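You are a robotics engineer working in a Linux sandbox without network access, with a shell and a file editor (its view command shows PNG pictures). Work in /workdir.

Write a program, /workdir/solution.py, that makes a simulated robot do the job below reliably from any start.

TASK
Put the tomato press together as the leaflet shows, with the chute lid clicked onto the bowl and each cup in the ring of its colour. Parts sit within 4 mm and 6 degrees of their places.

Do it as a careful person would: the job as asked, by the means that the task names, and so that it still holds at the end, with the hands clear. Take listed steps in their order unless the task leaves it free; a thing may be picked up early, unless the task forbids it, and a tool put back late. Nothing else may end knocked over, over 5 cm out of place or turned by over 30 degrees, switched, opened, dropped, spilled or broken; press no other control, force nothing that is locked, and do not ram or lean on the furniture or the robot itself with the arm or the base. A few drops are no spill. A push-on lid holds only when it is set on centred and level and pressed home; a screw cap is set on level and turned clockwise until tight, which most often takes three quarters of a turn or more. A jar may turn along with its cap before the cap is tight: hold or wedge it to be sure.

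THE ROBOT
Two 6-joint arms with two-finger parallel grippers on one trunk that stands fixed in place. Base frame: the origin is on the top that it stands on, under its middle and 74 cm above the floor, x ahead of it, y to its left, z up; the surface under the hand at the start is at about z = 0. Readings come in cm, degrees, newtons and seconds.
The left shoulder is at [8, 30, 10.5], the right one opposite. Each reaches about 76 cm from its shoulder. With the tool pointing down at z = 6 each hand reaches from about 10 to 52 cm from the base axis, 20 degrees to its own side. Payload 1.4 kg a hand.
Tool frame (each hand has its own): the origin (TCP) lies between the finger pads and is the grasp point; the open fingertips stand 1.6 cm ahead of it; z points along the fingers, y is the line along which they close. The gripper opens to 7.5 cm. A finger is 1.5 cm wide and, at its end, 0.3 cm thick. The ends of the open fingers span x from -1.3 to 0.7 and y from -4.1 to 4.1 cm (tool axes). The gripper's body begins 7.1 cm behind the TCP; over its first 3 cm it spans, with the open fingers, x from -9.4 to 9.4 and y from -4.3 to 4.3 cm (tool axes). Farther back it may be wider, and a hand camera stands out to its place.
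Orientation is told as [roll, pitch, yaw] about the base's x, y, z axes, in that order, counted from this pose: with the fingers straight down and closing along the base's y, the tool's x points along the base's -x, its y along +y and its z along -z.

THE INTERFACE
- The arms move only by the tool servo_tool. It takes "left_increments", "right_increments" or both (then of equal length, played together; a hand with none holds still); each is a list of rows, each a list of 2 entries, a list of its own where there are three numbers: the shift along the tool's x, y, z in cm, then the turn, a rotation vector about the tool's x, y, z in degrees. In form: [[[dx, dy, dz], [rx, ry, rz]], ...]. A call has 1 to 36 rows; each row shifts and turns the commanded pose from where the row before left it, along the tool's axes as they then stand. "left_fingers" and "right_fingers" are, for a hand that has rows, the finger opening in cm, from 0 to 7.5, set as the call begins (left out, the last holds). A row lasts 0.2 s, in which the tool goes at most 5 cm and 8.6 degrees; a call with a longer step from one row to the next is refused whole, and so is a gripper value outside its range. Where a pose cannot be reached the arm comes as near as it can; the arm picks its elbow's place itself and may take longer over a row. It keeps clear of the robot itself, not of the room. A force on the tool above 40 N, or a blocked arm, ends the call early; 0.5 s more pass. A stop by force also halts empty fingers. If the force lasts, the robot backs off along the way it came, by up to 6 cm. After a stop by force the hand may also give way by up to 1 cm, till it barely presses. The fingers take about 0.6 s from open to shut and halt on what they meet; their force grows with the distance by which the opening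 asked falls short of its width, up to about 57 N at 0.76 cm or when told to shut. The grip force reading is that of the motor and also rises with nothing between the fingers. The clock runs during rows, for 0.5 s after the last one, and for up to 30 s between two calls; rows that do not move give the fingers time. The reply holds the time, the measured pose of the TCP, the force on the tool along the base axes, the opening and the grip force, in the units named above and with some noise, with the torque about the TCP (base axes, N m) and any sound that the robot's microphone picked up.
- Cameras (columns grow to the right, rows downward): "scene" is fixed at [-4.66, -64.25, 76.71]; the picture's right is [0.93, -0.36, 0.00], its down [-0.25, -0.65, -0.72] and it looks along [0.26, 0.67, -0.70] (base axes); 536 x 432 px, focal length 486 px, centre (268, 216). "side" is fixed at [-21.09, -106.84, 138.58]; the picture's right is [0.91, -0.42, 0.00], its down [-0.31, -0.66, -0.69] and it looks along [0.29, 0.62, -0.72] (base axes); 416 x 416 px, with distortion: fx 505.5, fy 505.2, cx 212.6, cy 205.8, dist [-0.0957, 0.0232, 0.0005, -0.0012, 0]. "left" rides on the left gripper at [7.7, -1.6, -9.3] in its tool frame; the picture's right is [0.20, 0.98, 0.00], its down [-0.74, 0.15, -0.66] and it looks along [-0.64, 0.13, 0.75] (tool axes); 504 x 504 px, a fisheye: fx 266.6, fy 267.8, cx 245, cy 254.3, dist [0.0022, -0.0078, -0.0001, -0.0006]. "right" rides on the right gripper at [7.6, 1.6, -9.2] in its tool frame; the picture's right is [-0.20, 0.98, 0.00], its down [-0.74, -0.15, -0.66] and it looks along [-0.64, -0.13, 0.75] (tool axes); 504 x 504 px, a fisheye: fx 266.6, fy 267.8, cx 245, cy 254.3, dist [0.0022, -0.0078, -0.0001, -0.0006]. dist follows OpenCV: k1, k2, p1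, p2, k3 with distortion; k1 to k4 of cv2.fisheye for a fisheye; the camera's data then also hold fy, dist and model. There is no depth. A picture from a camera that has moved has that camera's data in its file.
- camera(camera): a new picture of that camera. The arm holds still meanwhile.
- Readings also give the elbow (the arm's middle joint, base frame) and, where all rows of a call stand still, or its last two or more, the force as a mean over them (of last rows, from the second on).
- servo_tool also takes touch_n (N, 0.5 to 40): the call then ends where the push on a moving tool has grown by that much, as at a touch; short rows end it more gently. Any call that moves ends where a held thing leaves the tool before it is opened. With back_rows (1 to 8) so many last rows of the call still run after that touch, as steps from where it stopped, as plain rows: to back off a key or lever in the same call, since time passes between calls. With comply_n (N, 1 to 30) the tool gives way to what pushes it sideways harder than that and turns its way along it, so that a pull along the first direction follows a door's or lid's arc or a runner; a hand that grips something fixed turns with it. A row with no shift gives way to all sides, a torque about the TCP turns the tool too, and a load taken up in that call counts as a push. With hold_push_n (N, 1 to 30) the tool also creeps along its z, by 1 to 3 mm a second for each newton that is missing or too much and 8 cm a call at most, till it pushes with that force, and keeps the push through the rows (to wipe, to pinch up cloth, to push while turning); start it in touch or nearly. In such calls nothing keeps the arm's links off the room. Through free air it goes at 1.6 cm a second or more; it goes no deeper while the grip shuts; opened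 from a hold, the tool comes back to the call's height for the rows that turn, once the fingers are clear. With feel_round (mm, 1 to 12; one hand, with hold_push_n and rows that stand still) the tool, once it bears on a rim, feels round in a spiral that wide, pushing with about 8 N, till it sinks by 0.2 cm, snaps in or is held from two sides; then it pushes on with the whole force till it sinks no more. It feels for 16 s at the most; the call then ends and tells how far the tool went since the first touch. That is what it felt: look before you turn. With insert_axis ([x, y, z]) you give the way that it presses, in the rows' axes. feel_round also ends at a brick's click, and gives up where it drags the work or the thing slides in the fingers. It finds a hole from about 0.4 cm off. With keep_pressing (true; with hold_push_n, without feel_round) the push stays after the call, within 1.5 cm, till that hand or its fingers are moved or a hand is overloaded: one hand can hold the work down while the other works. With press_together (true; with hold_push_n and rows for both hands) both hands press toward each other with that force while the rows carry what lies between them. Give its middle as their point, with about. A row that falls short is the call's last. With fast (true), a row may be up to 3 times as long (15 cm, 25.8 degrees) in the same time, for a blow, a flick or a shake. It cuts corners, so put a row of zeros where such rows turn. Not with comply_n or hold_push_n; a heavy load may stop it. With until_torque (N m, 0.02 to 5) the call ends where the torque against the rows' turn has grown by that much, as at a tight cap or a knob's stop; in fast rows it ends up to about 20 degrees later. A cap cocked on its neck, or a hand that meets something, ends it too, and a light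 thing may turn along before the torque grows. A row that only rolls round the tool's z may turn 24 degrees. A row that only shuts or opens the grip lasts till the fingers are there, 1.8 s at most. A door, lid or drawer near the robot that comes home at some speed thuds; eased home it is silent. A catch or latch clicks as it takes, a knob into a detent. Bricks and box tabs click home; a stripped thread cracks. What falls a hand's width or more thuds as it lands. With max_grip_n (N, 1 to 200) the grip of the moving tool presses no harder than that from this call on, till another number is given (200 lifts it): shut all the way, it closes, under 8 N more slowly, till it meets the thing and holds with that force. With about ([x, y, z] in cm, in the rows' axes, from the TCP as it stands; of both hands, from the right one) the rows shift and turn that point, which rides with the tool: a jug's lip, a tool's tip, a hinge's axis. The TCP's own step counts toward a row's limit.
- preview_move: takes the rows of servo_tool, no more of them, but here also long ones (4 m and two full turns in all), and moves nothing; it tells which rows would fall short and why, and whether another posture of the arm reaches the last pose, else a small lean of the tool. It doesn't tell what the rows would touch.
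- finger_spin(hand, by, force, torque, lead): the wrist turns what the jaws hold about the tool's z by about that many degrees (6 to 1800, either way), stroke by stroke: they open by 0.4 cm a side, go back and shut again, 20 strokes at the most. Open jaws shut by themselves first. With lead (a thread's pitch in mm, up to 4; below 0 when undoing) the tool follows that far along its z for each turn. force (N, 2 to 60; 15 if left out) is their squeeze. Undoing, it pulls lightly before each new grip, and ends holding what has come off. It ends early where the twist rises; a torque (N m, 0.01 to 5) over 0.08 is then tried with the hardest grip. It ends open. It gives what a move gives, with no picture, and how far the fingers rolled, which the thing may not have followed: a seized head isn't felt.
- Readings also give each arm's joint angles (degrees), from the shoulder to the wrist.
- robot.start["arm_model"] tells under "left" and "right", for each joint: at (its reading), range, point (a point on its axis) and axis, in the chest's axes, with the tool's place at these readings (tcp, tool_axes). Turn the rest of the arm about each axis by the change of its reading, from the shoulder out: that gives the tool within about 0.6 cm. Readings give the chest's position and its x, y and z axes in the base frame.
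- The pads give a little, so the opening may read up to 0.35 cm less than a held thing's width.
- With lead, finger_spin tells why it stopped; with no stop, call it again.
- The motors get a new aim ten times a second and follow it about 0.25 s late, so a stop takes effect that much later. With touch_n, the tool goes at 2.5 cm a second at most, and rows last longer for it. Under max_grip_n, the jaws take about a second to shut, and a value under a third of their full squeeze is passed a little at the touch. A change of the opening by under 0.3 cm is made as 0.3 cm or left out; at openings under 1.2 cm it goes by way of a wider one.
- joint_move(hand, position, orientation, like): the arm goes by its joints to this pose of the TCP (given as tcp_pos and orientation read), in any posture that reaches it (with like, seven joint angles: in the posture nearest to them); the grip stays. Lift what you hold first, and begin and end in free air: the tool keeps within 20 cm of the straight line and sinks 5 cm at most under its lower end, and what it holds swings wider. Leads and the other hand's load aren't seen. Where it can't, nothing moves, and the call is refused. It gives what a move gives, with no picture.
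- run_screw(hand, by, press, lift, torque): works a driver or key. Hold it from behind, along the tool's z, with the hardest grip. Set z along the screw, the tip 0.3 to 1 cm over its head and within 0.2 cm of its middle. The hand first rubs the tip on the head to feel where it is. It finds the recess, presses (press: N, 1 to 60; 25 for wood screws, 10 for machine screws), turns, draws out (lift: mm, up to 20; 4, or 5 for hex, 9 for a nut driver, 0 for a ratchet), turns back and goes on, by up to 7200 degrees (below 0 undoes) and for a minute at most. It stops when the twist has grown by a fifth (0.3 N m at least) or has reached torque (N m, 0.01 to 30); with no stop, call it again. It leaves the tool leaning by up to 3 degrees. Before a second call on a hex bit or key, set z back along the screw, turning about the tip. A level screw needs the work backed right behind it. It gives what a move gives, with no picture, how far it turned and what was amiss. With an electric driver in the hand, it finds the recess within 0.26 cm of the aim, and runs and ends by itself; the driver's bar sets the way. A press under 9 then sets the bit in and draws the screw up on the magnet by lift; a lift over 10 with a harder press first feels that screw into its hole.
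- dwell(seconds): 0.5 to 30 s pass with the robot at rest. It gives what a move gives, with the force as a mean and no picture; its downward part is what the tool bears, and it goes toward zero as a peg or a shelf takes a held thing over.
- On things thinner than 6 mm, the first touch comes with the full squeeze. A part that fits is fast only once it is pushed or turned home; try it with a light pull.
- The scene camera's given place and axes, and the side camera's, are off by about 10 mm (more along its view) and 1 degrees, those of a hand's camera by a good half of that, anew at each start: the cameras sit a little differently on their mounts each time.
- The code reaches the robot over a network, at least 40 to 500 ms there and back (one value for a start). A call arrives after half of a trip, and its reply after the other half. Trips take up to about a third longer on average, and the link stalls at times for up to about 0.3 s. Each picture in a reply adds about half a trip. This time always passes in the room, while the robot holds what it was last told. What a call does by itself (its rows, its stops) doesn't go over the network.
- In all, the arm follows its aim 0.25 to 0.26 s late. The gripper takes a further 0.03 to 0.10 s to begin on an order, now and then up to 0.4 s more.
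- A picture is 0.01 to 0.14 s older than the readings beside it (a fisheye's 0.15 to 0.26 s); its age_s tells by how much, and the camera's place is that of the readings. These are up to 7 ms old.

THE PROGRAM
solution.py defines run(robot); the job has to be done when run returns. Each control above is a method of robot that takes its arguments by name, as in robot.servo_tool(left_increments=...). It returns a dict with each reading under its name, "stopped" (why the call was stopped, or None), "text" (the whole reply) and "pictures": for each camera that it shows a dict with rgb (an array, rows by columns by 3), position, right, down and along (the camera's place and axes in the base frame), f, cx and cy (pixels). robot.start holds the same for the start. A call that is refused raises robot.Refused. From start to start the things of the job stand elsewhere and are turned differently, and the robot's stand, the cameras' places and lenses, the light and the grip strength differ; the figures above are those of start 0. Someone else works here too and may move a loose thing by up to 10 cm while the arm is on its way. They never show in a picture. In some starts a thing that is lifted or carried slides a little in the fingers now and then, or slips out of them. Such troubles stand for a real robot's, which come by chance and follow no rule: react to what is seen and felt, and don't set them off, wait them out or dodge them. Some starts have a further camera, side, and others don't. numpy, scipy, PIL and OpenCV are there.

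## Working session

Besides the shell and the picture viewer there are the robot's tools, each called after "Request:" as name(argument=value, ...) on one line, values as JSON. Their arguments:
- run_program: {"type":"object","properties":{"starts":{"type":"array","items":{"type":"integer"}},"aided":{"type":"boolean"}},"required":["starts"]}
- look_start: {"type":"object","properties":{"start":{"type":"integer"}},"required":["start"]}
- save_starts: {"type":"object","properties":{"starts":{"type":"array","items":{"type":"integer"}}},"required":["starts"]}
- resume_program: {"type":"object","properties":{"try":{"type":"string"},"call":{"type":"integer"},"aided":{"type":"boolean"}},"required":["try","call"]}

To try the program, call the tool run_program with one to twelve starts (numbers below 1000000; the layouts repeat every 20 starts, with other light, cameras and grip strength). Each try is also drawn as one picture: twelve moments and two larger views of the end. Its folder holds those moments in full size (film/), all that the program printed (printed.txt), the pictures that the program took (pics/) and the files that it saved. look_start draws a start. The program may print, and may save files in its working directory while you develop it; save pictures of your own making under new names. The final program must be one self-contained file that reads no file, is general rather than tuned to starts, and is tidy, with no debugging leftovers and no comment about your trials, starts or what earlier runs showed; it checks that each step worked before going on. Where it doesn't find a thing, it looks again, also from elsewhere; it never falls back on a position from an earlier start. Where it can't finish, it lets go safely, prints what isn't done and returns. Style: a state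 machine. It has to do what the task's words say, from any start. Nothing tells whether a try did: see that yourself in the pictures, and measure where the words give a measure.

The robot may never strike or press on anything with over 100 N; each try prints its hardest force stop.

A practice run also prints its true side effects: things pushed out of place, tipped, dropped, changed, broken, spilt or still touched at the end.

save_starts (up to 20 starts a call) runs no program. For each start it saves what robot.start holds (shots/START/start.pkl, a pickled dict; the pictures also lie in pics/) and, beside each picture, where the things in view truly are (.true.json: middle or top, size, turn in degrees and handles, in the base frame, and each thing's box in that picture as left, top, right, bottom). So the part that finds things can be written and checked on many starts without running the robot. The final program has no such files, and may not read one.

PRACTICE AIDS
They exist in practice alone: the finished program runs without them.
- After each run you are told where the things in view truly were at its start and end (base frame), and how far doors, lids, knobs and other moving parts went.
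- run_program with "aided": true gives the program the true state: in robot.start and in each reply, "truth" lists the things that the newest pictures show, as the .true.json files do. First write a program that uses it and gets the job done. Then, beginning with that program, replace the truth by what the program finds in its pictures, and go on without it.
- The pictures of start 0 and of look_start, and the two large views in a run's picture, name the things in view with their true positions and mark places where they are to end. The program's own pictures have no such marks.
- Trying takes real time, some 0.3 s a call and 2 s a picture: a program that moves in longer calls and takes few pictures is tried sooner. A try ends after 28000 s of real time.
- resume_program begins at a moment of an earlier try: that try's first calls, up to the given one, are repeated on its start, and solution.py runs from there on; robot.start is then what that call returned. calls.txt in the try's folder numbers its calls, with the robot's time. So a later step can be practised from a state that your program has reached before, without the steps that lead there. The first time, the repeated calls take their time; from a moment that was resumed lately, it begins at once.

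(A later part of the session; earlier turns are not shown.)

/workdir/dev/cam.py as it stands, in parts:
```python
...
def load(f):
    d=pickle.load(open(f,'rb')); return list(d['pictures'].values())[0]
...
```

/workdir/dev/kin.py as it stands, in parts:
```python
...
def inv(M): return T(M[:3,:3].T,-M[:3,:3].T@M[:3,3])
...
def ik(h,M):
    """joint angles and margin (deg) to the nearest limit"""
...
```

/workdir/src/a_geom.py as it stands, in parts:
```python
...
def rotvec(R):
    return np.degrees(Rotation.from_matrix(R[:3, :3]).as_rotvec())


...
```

View /workdir/out/a.png

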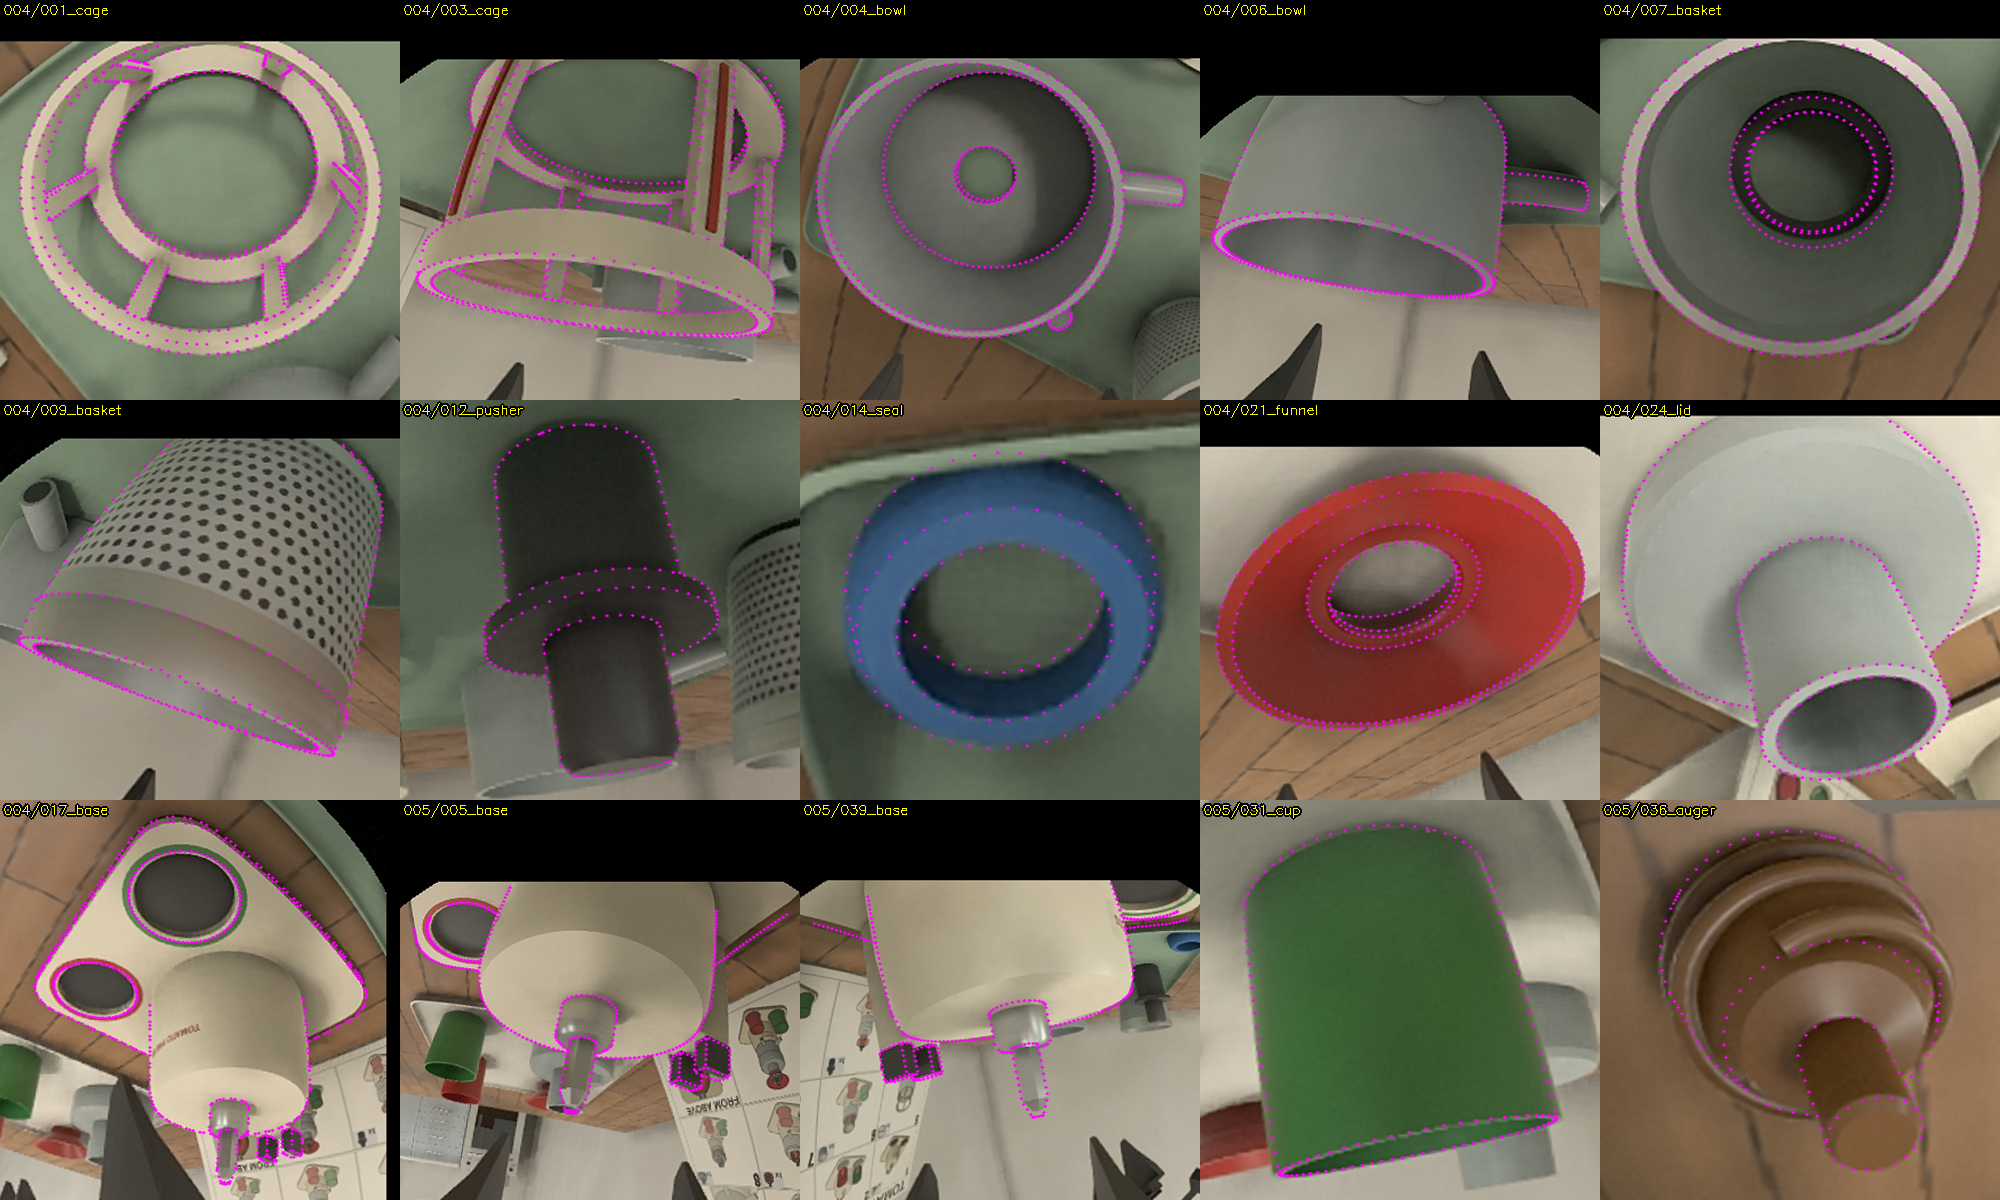

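```bash
cd /workdir/dev; cat > t3.py <<'E'
from fing import *
FD,MOUNT=pickle.load(open('fing.pkl','rb')); W=pickle.load(open('views.pkl','rb'))
for tag,w in W.items():
    h=w['h']; Tt=w['C']@inv(MOUNT[3,h]); q=kin.ik(h,w['tool'])[0]; qt=kin.ik(h,Tt)[0]; qc=kin.ik(h,w['cmd'])[0]
    if 'stair' in tag and int(tag[4:7])%2: continue
    print(tag[:11],h[0],np.round(q).astype(int),'dp',Tt[:3,3]-w['tool'][:3,3],'dr',rotvec(Tt[:3,:3]@w['tool'][:3,:3].T),'dq',qt-q,'s',''.join('+' if x>0 else '-' for x in qc-q),'%.2f'%np.sqrt(np.trace(np.linalg.inv(w['info']+1e-6*np.eye(6))[3:,3:])))
E
python3 t3.py
```

```text
004/001_cag l [-28  22  80  71  91  25] dp [-0.24 -0.    0.16] dr [ 0.15 -1.43 -0.51] dq [-0.39 -1.79  2.09 -1.65 -0.65 -0.82] s -+++++ 0.08
004/002_cag l [-28   8 102  50  62 -40] dp [-0.42  0.32  0.23] dr [ 0.55 -1.44 -0.04] dq [-0.94 -1.7   1.71 -1.09 -0.52 -0.96] s +++--- 0.08
004/003_cag l [ -4 -13 133  23 134  40] dp [-0.35 -0.18  0.16] dr [-0.05 -1.03 -0.37] dq [ 0.2  -1.84  1.39 -0.64 -0.21 -0.09] s +-+-++ 0.05
004/004_bow l [-48  30  70  76  97  65] dp [-0.19  0.08  0.1 ] dr [ 0.54 -1.15 -0.56] dq [-0.47 -1.45  2.02 -1.86 -0.58 -0.99] s -+-+-+ 0.11
004/005_bow l [-43  28  74  65  59 -72] dp [-0.56  0.5   0.15] dr [ 0.75 -1.38  0.01] dq [-1.21 -1.48  2.13 -1.5  -0.67 -1.26] s ++++-- 0.09
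004/006_bow l [-39   0 125   2  96   4] dp [-0.56  0.03  0.29] dr [ 0.74 -1.17 -0.56] dq [-0.98 -1.77  2.03 -1.7  -1.34 -0.77] s +-+-++ 0.17
004/007_bas l [-67  24  76  75  92  29] dp [-0.34  0.44 -0.34] dr [-2.04 -2.02 -0.47] dq [-1.81  1.83 -1.56  0.85 -2.79 -2.11] s -+++++ 0.16
004/008_bas l [-60  -6 117  36  93   5] dp [-0.54  0.11  0.15] dr [ 0.64 -1.05 -0.07] dq [-1.43 -1.31  1.23 -1.02 -1.34 -0.91] s +-+-+- 0.13
004/009_bas l [-77 -15 137   9  56 -13] dp [-0.58  0.06  0.16] dr [ 0.99 -0.73 -0.22] dq [-1.68 -0.71  0.79 -0.6  -1.76 -1.06] s --+--- 0.13
004/010_pus l [-22   6 111  67  95 -58] dp [-0.13  0.24  0.07] dr [ 0.03 -2.18  0.04] dq [-1.   -1.97  1.54 -1.67 -0.76 -1.  ] s +++++- 0.05
004/011_pus l [-40 -11 125  49  73 -56] dp [-0.35  0.25  0.21] dr [ 0.71 -1.55 -0.47] dq [-1.41 -1.66  1.14 -0.6  -1.03 -1.72] s --+--+ 0.05
004/012_pus l [-27 -49 152  22 106 -12] dp [-0.56 -0.04  0.29] dr [ 0.61 -1.3  -0.5 ] dq [-1.46 -3.31  0.99  0.61 -1.65 -1.09] s +-+-++ 0.07
004/013_sea l [  0 -15 133  60  90 -52] dp [-0.1   0.09  0.14] dr [-0.23 -1.91 -0.12] dq [-0.48 -2.33  1.16 -0.73 -0.27 -0.6 ] s +-++-- 0.07
004/014_sea l [ -9 -22 138  55  95 -23] dp [-0.17 -0.1   0.14] dr [-0.08 -1.9  -0.54] dq [-0.11 -2.68  1.18 -0.41 -0.49 -0.57] s --+-++ 0.06
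004/015_sea l [-36 -28 138  63  67 -63] dp [-0.28  0.33  0.13] dr [ 0.7  -1.84 -0.33] dq [-2.25 -1.76  0.68  0.29 -0.86 -2.73] s +-+-++ 0.07
004/016_bas l [ 16 -14 107  87  75 -35] dp [-0.1  -0.13 -0.04] dr [-0.43 -2.12  0.17] dq [ 0.54 -2.09  1.31 -1.57  0.17  0.73] s -+--++ 0.16
004/017_bas l [ 10 -23 113  87  62 -62] dp [-0.13 -0.03 -0.24] dr [-0.66 -2.33 -0.2 ] dq [-0.04 -2.48  1.94 -1.76 -0.26 -0.25] s ++--++ 0.26
004/018_bas l [  8 -13  87  87  51 -47] dp [-0.49  0.2   0.01] dr [-0.5  -2.07 -0.35] dq [-0.61 -2.52  2.21 -1.14 -0.54 -1.06] s -++--- 0.34
004/020_fun r [-2 31 73 73 92 53] dp [-0.17  0.29  0.14] dr [-1.35 -2.75  0.1 ] dq [ 0.95 -3.33  4.48 -3.9   1.34  0.76] s -+--++ 907.33
004/021_fun r [  6  13 106  31 106  35] dp [-0.27  0.27  0.61] dr [-1.03 -2.73  0.08] dq [ 1.08 -2.69  2.97 -2.82  1.66  0.16] s +-+-+- 553.87
004/022_fun r [ -2   5 122   9  60 -26] dp [-0.48  0.05  0.67] dr [-0.91 -3.08 -0.85] dq [ 0.64 -3.42  3.64 -3.56  1.64  0.49] s -++--- 0.12
004/023_lid r [ 31  34  59  71 102  36] dp [-0.34  0.73  0.19] dr [-0.5  -2.96 -0.28] dq [ 1.85 -2.34  3.64 -3.22  2.53  1.49] s -+-+++ 0.13
004/024_lid r [ 26  34  65  61  65 -34] dp [-0.32  0.59  0.05] dr [-0.66 -2.86 -0.5 ] dq [ 1.6  -2.83  4.52 -4.49  2.52  1.36] s --+--- 0.10
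004/025_lid r [ 17  27  82  56  36 -73] dp [-0.33  0.37 -0.1 ] dr [-0.99 -2.83 -0.44] dq [ 1.25 -3.01  4.39 -5.25  2.21  1.84] s --+--- 0.08
004/026_cup r [ 53  21  63  62  86 -13] dp [-0.53  0.84  0.34] dr [ 0.84 -2.56 -1.02] dq [ 2.16 -1.33  2.01 -2.93  3.15  1.67] s +++++- 0.19
004/029_cup r [ 14  -4 121  29  66  45] dp [-0.41  0.4   0.34] dr [-1.09 -3.33 -0.68] dq [ 2.05 -3.3   2.71 -2.82  3.13  1.25] s -+-++- 0.08
004/030_cup r [ 31 -39 148  10  97  48] dp [-0.88  0.33  0.92] dr [ 0.46 -2.92 -1.19] dq [ 4.41 -3.63  1.12  0.07  5.52  1.51] s -+-++- 0.08
004/031_cup r [ 19 -30 174 -59  71  27] dp [-0.95  0.06  0.87] dr [ 0.91 -2.48 -0.82] dq [ 2.36 -4.88  1.86  0.47  3.16 -0.31] s ---+-- 0.12
004/032_aug r [ 52 -21 138  25  88  45] dp [-0.5   0.71  0.49] dr [ 0.66 -3.21 -1.37] dq [ 4.25 -1.69  0.89 -1.58  5.3   2.89] s -+-++- 0.09
004/033_aug r [ 83 -27 144  16 130  41] dp [-1.07  0.81  0.61] dr [ 1.84 -1.89 -1.15] dq [ 4.74  1.41 -0.99  0.21  5.47  3.82] s ---+-- 0.12
004/038_gri l [ 10 -18  84  87  40 -57] dp [ 0.28  0.07 -0.03] dr [-0.31 -0.77 -0.02] dq [-0.51 -0.1   0.46 -0.7  -0.4  -0.6 ] s +++-++ 40.13
005/001_bas l [12 13 74 81 91 20] dp [-0.43 -0.07  0.21] dr [-0.45 -1.56 -0.32] dq [ 0.21 -2.46  2.61 -1.77 -0.14 -0.08] s +++-++ 0.11
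005/002_bas l [ 12   0  94  64  67 -42] dp [-0.3   0.23  0.13] dr [-0.3  -1.49  0.08] dq [-0.31 -2.06  2.11 -1.48 -0.09 -0.23] s +-+--- 0.13
005/003_bas l [ 52  -1 102  78 149  83] dp [-0.66 -0.43 -0.03] dr [-1.03 -0.67  0.25] dq [ 1.65 -0.01  0.01  1.98 -0.07  3.73] s ++++++ 0.12
005/004_bas l [22  4 78 81 97 16] dp [-0.63 -0.31  0.21] dr [-0.52 -1.62 -0.58] dq [ 1.11 -2.52  2.41 -1.53  0.31  0.46] s ++-+++ 0.13
005/005_bas l [  2  -1  98  65  48 -63] dp [-0.31  0.18  0.02] dr [-0.29 -1.6  -0.17] dq [-0.49 -1.86  2.1  -1.35 -0.44 -0.74] s --+--- 0.13
005/006_bas l [ 27 -15 109  53 115  34] dp [-0.6  -0.31  0.11] dr [ 0.02 -1.33 -0.29] dq [ 1.69 -1.76  1.54 -0.55  1.31  0.9 ] s +-+-++ 0.15
005/008_sta l [21  5 81 63 91  1] dp [-0.51 -0.03  0.27] dr [-0.43 -1.19 -0.21] dq [ 0.38 -2.11  2.09 -1.25  0.12  0.13] s -+-+-- 0.15
005/010_sta l [22  6 81 64 91  2] dp [-0.47 -0.02  0.28] dr [-0.54 -1.18 -0.15] dq [ 0.29 -2.07  2.04 -1.26  0.02  0.15] s ++++++ 0.15
005/012_sta l [23  7 83 65 92  3] dp [-0.48 -0.05  0.26] dr [-0.58 -1.39 -0.24] dq [ 0.39 -2.3   2.37 -1.57  0.07  0.13] s ++++++ 0.14
005/014_sta l [22  7 82 65 92  2] dp [-0.54 -0.21  0.22] dr [-0.4  -1.28 -0.41] dq [ 0.73 -2.13  2.23 -1.43  0.25  0.24] s ------ 0.15
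005/016_sta l [21  7 82 64 91  2] dp [-0.54 -0.17  0.21] dr [-0.27 -1.1  -0.43] dq [ 0.66 -1.96  2.04 -1.2   0.24  0.13] s ------ 0.15
005/018_sta l [20  6 81 63 90  0] dp [-0.52 -0.19  0.23] dr [-0.3  -1.01 -0.39] dq [ 0.62 -1.84  1.87 -1.08  0.18  0.15] s ------ 0.16
005/020_sta l [19  5 80 62 89 -1] dp [-0.42 -0.13  0.22] dr [-0.24 -0.38 -0.3 ] dq [ 0.35 -1.06  0.8  -0.18 -0.06  0.1 ] s ------ 0.16
005/022_sta l [18  3 78 60 88 -2] dp [-0.41 -0.14  0.34] dr [-0.12 -0.05 -0.04] dq [ 0.41 -0.54 -0.22  0.66  0.15  0.35] s ------ 0.21
005/024_sta l [18  3 78 60 88 -2] dp [-0.33  0.05  0.36] dr [-0.32 -0.24  0.1 ] dq [ 0.01 -0.75  0.08  0.33 -0.11  0.23] s ++++++ 0.21
005/026_sta l [19  4 79 61 89 -1] dp [-0.32  0.02  0.35] dr [-0.35 -0.43 -0.07] dq [ 0.04 -0.93  0.37  0.03 -0.17  0.09] s ++++++ 0.17
005/028_sta l [20  5 80 62 90  0] dp [-0.42 -0.    0.33] dr [-0.48 -0.74 -0.14] dq [ 0.15 -1.48  1.13 -0.51 -0.15  0.11] s ++++++ 0.16
005/029_cup r [ 62  30  81  69  91 -44] dp [-0.51  0.99  0.07] dr [ 1.26 -2.7   0.1 ] dq [ 2.04 -0.79  1.07 -2.55  1.88  1.9 ] s -+-+-- 0.07
005/030_cup r [ 41  -5 118  36  93  26] dp [-0.62  0.75  0.47] dr [ 0.23 -3.33 -0.5 ] dq [ 3.29 -2.13  1.73 -2.    3.78  2.11] s --+-++ 0.05
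005/031_cup r [ 71   3 115  53 150  79] dp [-0.81  1.06  0.3 ] dr [ 1.54 -2.47 -0.57] dq [ 2.95  1.96 -1.91  3.66  2.27  6.79] s ++++++ 0.08
005/032_cup r [ 15  15 102  62  90  23] dp [-0.09  0.43  0.21] dr [-1.34 -2.99  0.14] dq [ 1.86 -2.34  2.   -2.12  2.19  1.63] s -+++-+ 0.17
005/033_cup r [ 17 -14 125  42  65 -33] dp [-0.15  0.03  0.43] dr [-0.56 -3.21 -0.91] dq [ 1.38 -3.29  2.12 -2.29  2.44  1.4 ] s +-+--- 0.17
005/034_cup r [  4  -9 125  56  35 -82] dp [-0.23 -0.1  -0.06] dr [-1.13 -3.09 -0.06] dq [ 0.55 -3.23  2.5  -2.83  1.42  0.67] s -+++-- 0.23
005/035_aug r [ 82   0 122  63  93 -23] dp [-0.69  1.15  0.03] dr [ 2.38 -1.94  0.28] dq [ 2.97 -0.12 -0.37 -1.91  1.47  2.79] s +++-+- 0.17
005/036_aug r [ 51 -29 132  59  69 -34] dp [-0.28  0.81  0.2 ] dr [ 0.94 -3.46 -0.63] dq [ 4.8  -2.2   0.96 -3.06  3.97  4.57] s --++-- 0.16
005/037_aug r [ 66 -28 124  82  89 -10] dp [-0.41  0.93  0.49] dr [ 1.09 -2.18  0.45] dq [ 4.76  0.06 -1.32 -0.55  1.88  4.19] s ++-+++ 0.41
005/038_bas r [ 58  36  48  53  78 -36] dp [-0.77  0.64  0.15] dr [ 1.5  -2.51 -0.8 ] dq [ 1.83 -3.09  6.18 -5.83  2.83  0.94] s -+---- 0.09
005/039_bas r [ 47  23  88   8  60 -12] dp [-0.78  1.09  0.32] dr [-2.52 -2.23 -2.47] dq [ 3.21  0.07 -2.01  2.43  6.59 -0.16] s --+--+ 0.20
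005/040_bas r [ 62  30  52  57 100   7] dp [-0.9   0.68  0.19] dr [ 1.44 -2.75 -1.18] dq [ 2.31 -2.46  4.81 -4.6   3.65  1.45] s ++-+++ 0.26
```

```bash
cd /workdir; ls -la . src dev runs; wc -l src/* dev/*.py
```

```text
.:
total 40
drwxr-xr-x  9 agent agent 4096 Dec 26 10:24 .
drwxr-xr-x 22 root  root  4096 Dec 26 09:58 ..
drwxr-xr-x  3 agent agent 4096 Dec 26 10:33 dev
drwxr-xr-x  2 agent agent 4096 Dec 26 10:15 out
drwxr-xr-x  2 agent agent 4096 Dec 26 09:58 pics
drwxr-xr-x  6 agent agent 4096 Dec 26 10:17 runs
drwxr-xr-x 22 agent agent 4096 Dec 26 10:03 shots
-rw-r--r--  1 agent agent   40 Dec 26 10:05 solution.py
drwxr-xr-x  2 agent agent 4096 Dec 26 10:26 src
drwxr-xr-x  3 agent agent 4096 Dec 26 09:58 start0

dev:
total 172
drwxr-xr-x 3 agent agent  4096 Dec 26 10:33 .
drwxr-xr-x 9 agent agent  4096 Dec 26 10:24 ..
drwxr-xr-x 2 agent agent  4096 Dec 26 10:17 __pycache__
-rw-r--r-- 1 agent agent  3987 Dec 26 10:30 bundle.py
-rw-r--r-- 1 agent agent  1451 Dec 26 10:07 cam.py
-rw-r--r-- 1 agent agent  2641 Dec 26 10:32 dims.pkl
-rw-r--r-- 1 agent agent  7173 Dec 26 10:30 fing.pkl
-rw-r--r-- 1 agent agent  3664 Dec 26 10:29 fing.py
-rw-r--r-- 1 agent agent  2594 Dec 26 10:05 kin.py
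-rw-r--r-- 1 agent agent   897 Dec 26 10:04 kin0.py
-rw-r--r-- 1 agent agent  1096 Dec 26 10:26 lib.py
-rw-r--r-- 1 agent agent   489 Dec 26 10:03 mont.py
-rw-r--r-- 1 agent agent  3977 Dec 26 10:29 pm.py
-rw-r--r-- 1 agent agent  1042 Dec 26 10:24 prof.py
-rw-r--r-- 1 agent agent  4831 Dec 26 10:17 rob.py
-rw-r--r-- 1 agent agent   736 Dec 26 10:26 t1.py
-rw-r--r-- 1 agent agent   516 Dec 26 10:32 t2.py
-rw-r--r-- 1 agent agent   541 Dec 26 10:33 t3.py
-rw-r--r-- 1 agent agent   799 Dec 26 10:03 tr.py
-rw-r--r-- 1 agent agent 83619 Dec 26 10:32 views.pkl
-rw-r--r-- 1 agent agent  1830 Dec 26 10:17 x1.py

runs:
total 24
drwxr-xr-x 6 agent agent 4096 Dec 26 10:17 .
drwxr-xr-x 9 agent agent 4096 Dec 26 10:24 ..
drwxr-xr-x 3 agent agent 4096 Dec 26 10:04 002_start12
drwxr-xr-x 4 agent agent 4096 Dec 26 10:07 003_start12
drwxr-xr-x 4 agent agent 4096 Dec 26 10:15 004_start3
drwxr-xr-x 4 agent agent 4096 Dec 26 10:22 005_start3

src:
total 32
drwxr-xr-x 2 agent agent 4096 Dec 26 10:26 .
drwxr-xr-x 9 agent agent 4096 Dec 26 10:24 ..
-rw-r--r-- 1 agent agent 1873 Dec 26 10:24 a_geom.py
-rw-r--r-- 1 agent agent 7480 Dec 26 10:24 b_shapes.py
-rw-r--r-- 1 agent agent 9937 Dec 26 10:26 c_vision.py
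   94 src/a_geom.py
  154 src/b_shapes.py
  203 src/c_vision.py
   57 dev/bundle.py
   31 dev/cam.py
   55 dev/fing.py
   59 dev/kin.py
   21 dev/kin0.py
   18 dev/lib.py
   12 dev/mont.py
   52 dev/pm.py
   15 dev/prof.py
   97 dev/rob.py
   11 dev/t1.py
    8 dev/t2.py
    6 dev/t3.py
   13 dev/tr.py
   36 dev/x1.py
  942 total
```

```bash
cd /workdir; cat src/a_geom.py src/b_shapes.py
```

```text
import math

import cv2
import numpy as np
from scipy.spatial import ConvexHull
from scipy.spatial.transform import Rotation

# ---------------------------------------------------------------- geometry (cm, degrees)

UP = np.array([0.0, 0.0, 1.0])
TOOL_DOWN = np.diag([-1.0, 1.0, -1.0])


def unit(v):
    v = np.asarray(v, float)
    return v / (np.linalg.norm(v, axis=-1, keepdims=True) + 1e-12)


def rot(v):
    """Rotation matrix of a rotation vector."""
    return cv2.Rodrigues(np.radians(np.asarray(v, float)))[0]


def rotvec(R):
    return np.degrees(Rotation.from_matrix(R[:3, :3]).as_rotvec())


def rot_x(a):
    return rot([a, 0, 0])


def rot_y(a):
    return rot([0, a, 0])


def rot_z(a):
    return rot([0, 0, a])


def pose(R=None, p=(0, 0, 0)):
    M = np.eye(4)
    if R is not None:
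        M[:3, :3] = R
    M[:3, 3] = p
    return M


def shift(x, y, z):
    return pose(None, (x, y, z))


def inv(M):
    return pose(M[:3, :3].T, -M[:3, :3].T @ M[:3, 3])


def apply(M, points):
    return np.asarray(points, float) @ M[:3, :3].T + M[:3, 3]


def wrap(a):
    return (a + 180.0) % 360.0 - 180.0


def heading(v):
    return math.degrees(math.atan2(v[1], v[0]))


def angle_between(a, b):
    return math.degrees(math.acos(np.clip(unit(a) @ unit(b), -1, 1)))


def turn_onto(a, b):
    """The least rotation that takes direction a to direction b."""
    return rot(unit(np.cross(a, b)) * angle_between(a, b))


def tilt_of(M):
    return angle_between(M[:3, 2], UP)


def nudge(M, d):
    """M moved in its own axes by a shift d[:3] and a turn d[3:]."""
    return M @ pose(rot(d[3:]), d[:3])


def gap(A, B):
    """The nudge that takes A to B."""
    D = inv(A) @ B
    return np.r_[D[:3, 3], rotvec(D)]


def blend(A, B, s):
    turn = rotvec(A[:3, :3].T @ B[:3, :3])
    return pose(A[:3, :3] @ rot(turn * s), (1 - s) * A[:3, 3] + s * B[:3, 3])
# ---------------------------------------------------------------- solids and their visible edges

EDGE_STEP = 0.35
CREASE = math.cos(math.radians(35))


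class Lathe:
    """A solid of revolution; its (r, z) profile runs anticlockwise and is closed."""

    def __init__(self, profile, frame=None, soft=(), drawn=True):
        self.frame = np.eye(4) if frame is None else frame
        self.drawn = drawn
        self.a = np.array(profile, float)
        self.b = np.roll(self.a, -1, 0)
        along = unit(self.b - self.a)
        self.normal = np.c_[along[:, 1], -along[:, 0]]
        before = np.roll(self.normal, 1, 0)
        sharp = (before * self.normal).sum(1) < CREASE
        sharp[list(soft)] = False
        convex = before[:, 0] * self.normal[:, 1] - before[:, 1] * self.normal[:, 0] > 0
        counts = [int(2 * np.pi * r / EDGE_STEP) + 8 if r > 0 else 0 for r in self.a[:, 0]]
        k = np.repeat(np.arange(len(counts)), counts)
        t = np.concatenate([np.arange(n) * 2 * np.pi / max(n, 1) for n in counts])
        self.rim_points, self.rim_tangents = self.revolve(self.a[k], t), self.revolve([[1, 0]], t + np.pi / 2)
        self.rim_faces = self.revolve(before[k], t), self.revolve(self.normal[k], t)
        self.rim_sharp, self.rim_convex = sharp[k], convex[k]
        lengths = np.linalg.norm(self.b - self.a, axis=1)
        counts = [int(d / EDGE_STEP) + 1 if n[0] > 0.05 else 0 for d, n in zip(lengths, self.normal)]
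        k = np.repeat(np.arange(len(counts)), counts)
        s = np.concatenate([(np.arange(n) + 0.5) / max(n, 1) for n in counts])[:, None]
        self.side = (1 - s) * self.a[k] + s * self.b[k]
        self.side_normal, self.side_along = self.normal[k], along[k]
        low, high = self.a[:, 1].min(), self.a[:, 1].max()
        self.middle = np.array([0, 0, (low + high) / 2])
        self.reach = math.hypot(self.a[:, 0].max(), (high - low) / 2)

    @staticmethod
    def revolve(rz, t):
        rz = np.asarray(rz, float)
        return np.c_[rz[:, 0] * np.cos(t), rz[:, 0] * np.sin(t), rz[:, 1] * np.ones_like(t)]

    def edges(self, eye):
        """Points, tangents, outward normals, which are edges, and which of those are outlines."""
        to_eye = eye - self.rim_points
        f0, f1 = ((n * to_eye).sum(1) > 0 for n in self.rim_faces)
        outline = (f0 != f1) & self.rim_convex
        out = [(self.rim_points, self.rim_tangents, unit(self.rim_faces[0] + self.rim_faces[1]),
                outline | (f0 & f1 & self.rim_sharp), outline)]
        n, p = self.side_normal, self.side
        c = (p[:, 0] - n[:, 1] * (eye[2] - p[:, 1]) / n[:, 0]) / (math.hypot(eye[0], eye[1]) + 1e-9)
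        for sign in (-1, 1):
            t = math.atan2(eye[1], eye[0]) + sign * np.arccos(np.clip(c, -1, 1))
            there = np.abs(c) < 1
            out.append((self.revolve(p, t), self.revolve(self.side_along, t), self.revolve(n, t), there, there))
        return [np.concatenate(x) for x in zip(*out)]

    def hit(self, eye, d):
        """Least t at which the rays eye + t d meet the solid."""
        keep = (self.a[:, 0] > 0) | (self.b[:, 0] > 0)
        a, b, n = self.a[keep], self.b[keep], self.normal[keep]
        nr2 = n[:, 0] ** 2
        g0, g1 = (n * a).sum(1) - n[:, 1] * eye[2], -n[:, 1] * d[:, 2:]
        dd, de, ee = (d[:, :2] ** 2).sum(1)[:, None], (d[:, :2] @ eye[:2])[:, None], eye[:2] @ eye[:2]
        A, B, C = nr2 * dd - g1 * g1, nr2 * de - g0 * g1, nr2 * ee - g0 * g0
        disc = np.where(nr2 < 1e-9, 0, B * B - A * C)
        root, span = np.sqrt(np.maximum(disc, 0)), b - a
        best = np.full(len(d), np.inf)
        for sign in (-1, 1):
            t = (-B + sign * root) / (A + 1e-14)
            r = np.sqrt(np.maximum(ee + t * (2 * de + t * dd), 0)) - a[:, 0]
            z = eye[2] + t * d[:, 2:] - a[:, 1]
            s = (r * span[:, 0] + z * span[:, 1]) / (span ** 2).sum(1)
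            on = (disc >= 0) & (t > 0) & (s >= 0) & (s <= 1) & (np.abs(r * n[:, 0] + z * n[:, 1]) < 1e-3)
            best = np.minimum(best, np.where(on, t, np.inf).min(1))
        return best

    def skin(self, step):
        """Points on the surface, about step apart, and their normals."""
        points, normals = [], []
        for a, b, n in zip(self.a, self.b, self.normal):
            m = int(np.linalg.norm(b - a) / step) + 1
            for s in (np.arange(m) + 0.5) / m:
                p = (1 - s) * a + s * b
                if p[0] > 0:
                    t = np.linspace(0, 2 * np.pi, int(2 * np.pi * p[0] / step) + 3, endpoint=False)
                    points.append(self.revolve([p], t))
                    normals.append(self.revolve([n], t))
        return np.concatenate(points), np.concatenate(normals)


class Hull:
    """The convex solid round some corners."""

    def __init__(self, corners, drawn=True):
        self.frame, self.drawn = np.eye(4), drawn
        self.corners = v = np.array(corners, float)
        hull = ConvexHull(v)
        eq = hull.equations
        self.planes = np.unique(eq.round(6), axis=0)
        lines = {}
        for f, (tri, near) in enumerate(zip(hull.simplices, hull.neighbors)):
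            for k, g in enumerate(near):
                if eq[f, :3] @ eq[g, :3] < 0.99999:
                    lines[tuple(sorted(np.delete(tri, k)))] = (f, g)
        rows = []
        for (i, j), (f, g) in sorted(lines.items()):
            m = int(np.linalg.norm(v[j] - v[i]) / EDGE_STEP) + 1
            rows += [np.r_[v[i] + (v[j] - v[i]) * (k + 0.5) / m, unit(v[j] - v[i]), eq[f, :3], eq[g, :3]]
                     for k in range(m)]
        self.points, self.tangents, self.n0, self.n1 = np.split(np.array(rows), 4, axis=1)
        self.middle = (v.min(0) + v.max(0)) / 2
        self.reach = np.linalg.norm(v - self.middle, axis=1).max()

    def edges(self, eye):
        f0, f1 = ((n * (eye - self.points)).sum(1) > 0 for n in (self.n0, self.n1))
        sharp = (self.n0 * self.n1).sum(1) < CREASE
        return self.points, self.tangents, unit(self.n0 + self.n1), (f0 != f1) | (f0 & f1 & sharp), f0 != f1

    def hit(self, eye, d):
        rate = d @ self.planes[:, :3].T + 1e-12
        t = -(self.planes[:, :3] @ eye + self.planes[:, 3]) / rate
        enter, leave = np.where(rate < 0, t, -np.inf).max(1), np.where(rate > 0, t, np.inf).min(1)
        return np.where((enter < leave) & (enter > 0), enter, np.inf)

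    def skin(self, step):
        k = max(1, int(step / EDGE_STEP))
        return self.points[::k], unit(self.n0 + self.n1)[::k]


def box(x, y, z, frame=None, drawn=True):
    corners = [(a, b, c) for a in x for b in y for c in z]
    return Hull(corners if frame is None else apply(frame, corners), drawn)


def first_hit(solids, M, eye, d):
    """Least t at which rays eye + t d meet the solids that stand at pose M."""
    best = np.full(len(d), np.inf)
    for solid in solids:
        F = inv(M @ solid.frame)
        e, v = apply(F, eye), d @ F[:3, :3].T
        near = np.linalg.norm(np.cross(solid.middle - e, v), axis=1) < solid.reach * np.linalg.norm(v, axis=1)
        if near.any():
            best[near] = np.minimum(best[near], solid.hit(e, v[near]))
    return best


def all_edges(solids, eye):
    out = []
    for solid in solids:
        if solid.drawn:
            F = solid.frame
            p, t, n, there, outline = solid.edges(apply(inv(F), eye))
            out.append((apply(F, p), t @ F[:3, :3].T, n @ F[:3, :3].T, there, outline))
    return [np.concatenate(x) for x in zip(*out)]
```

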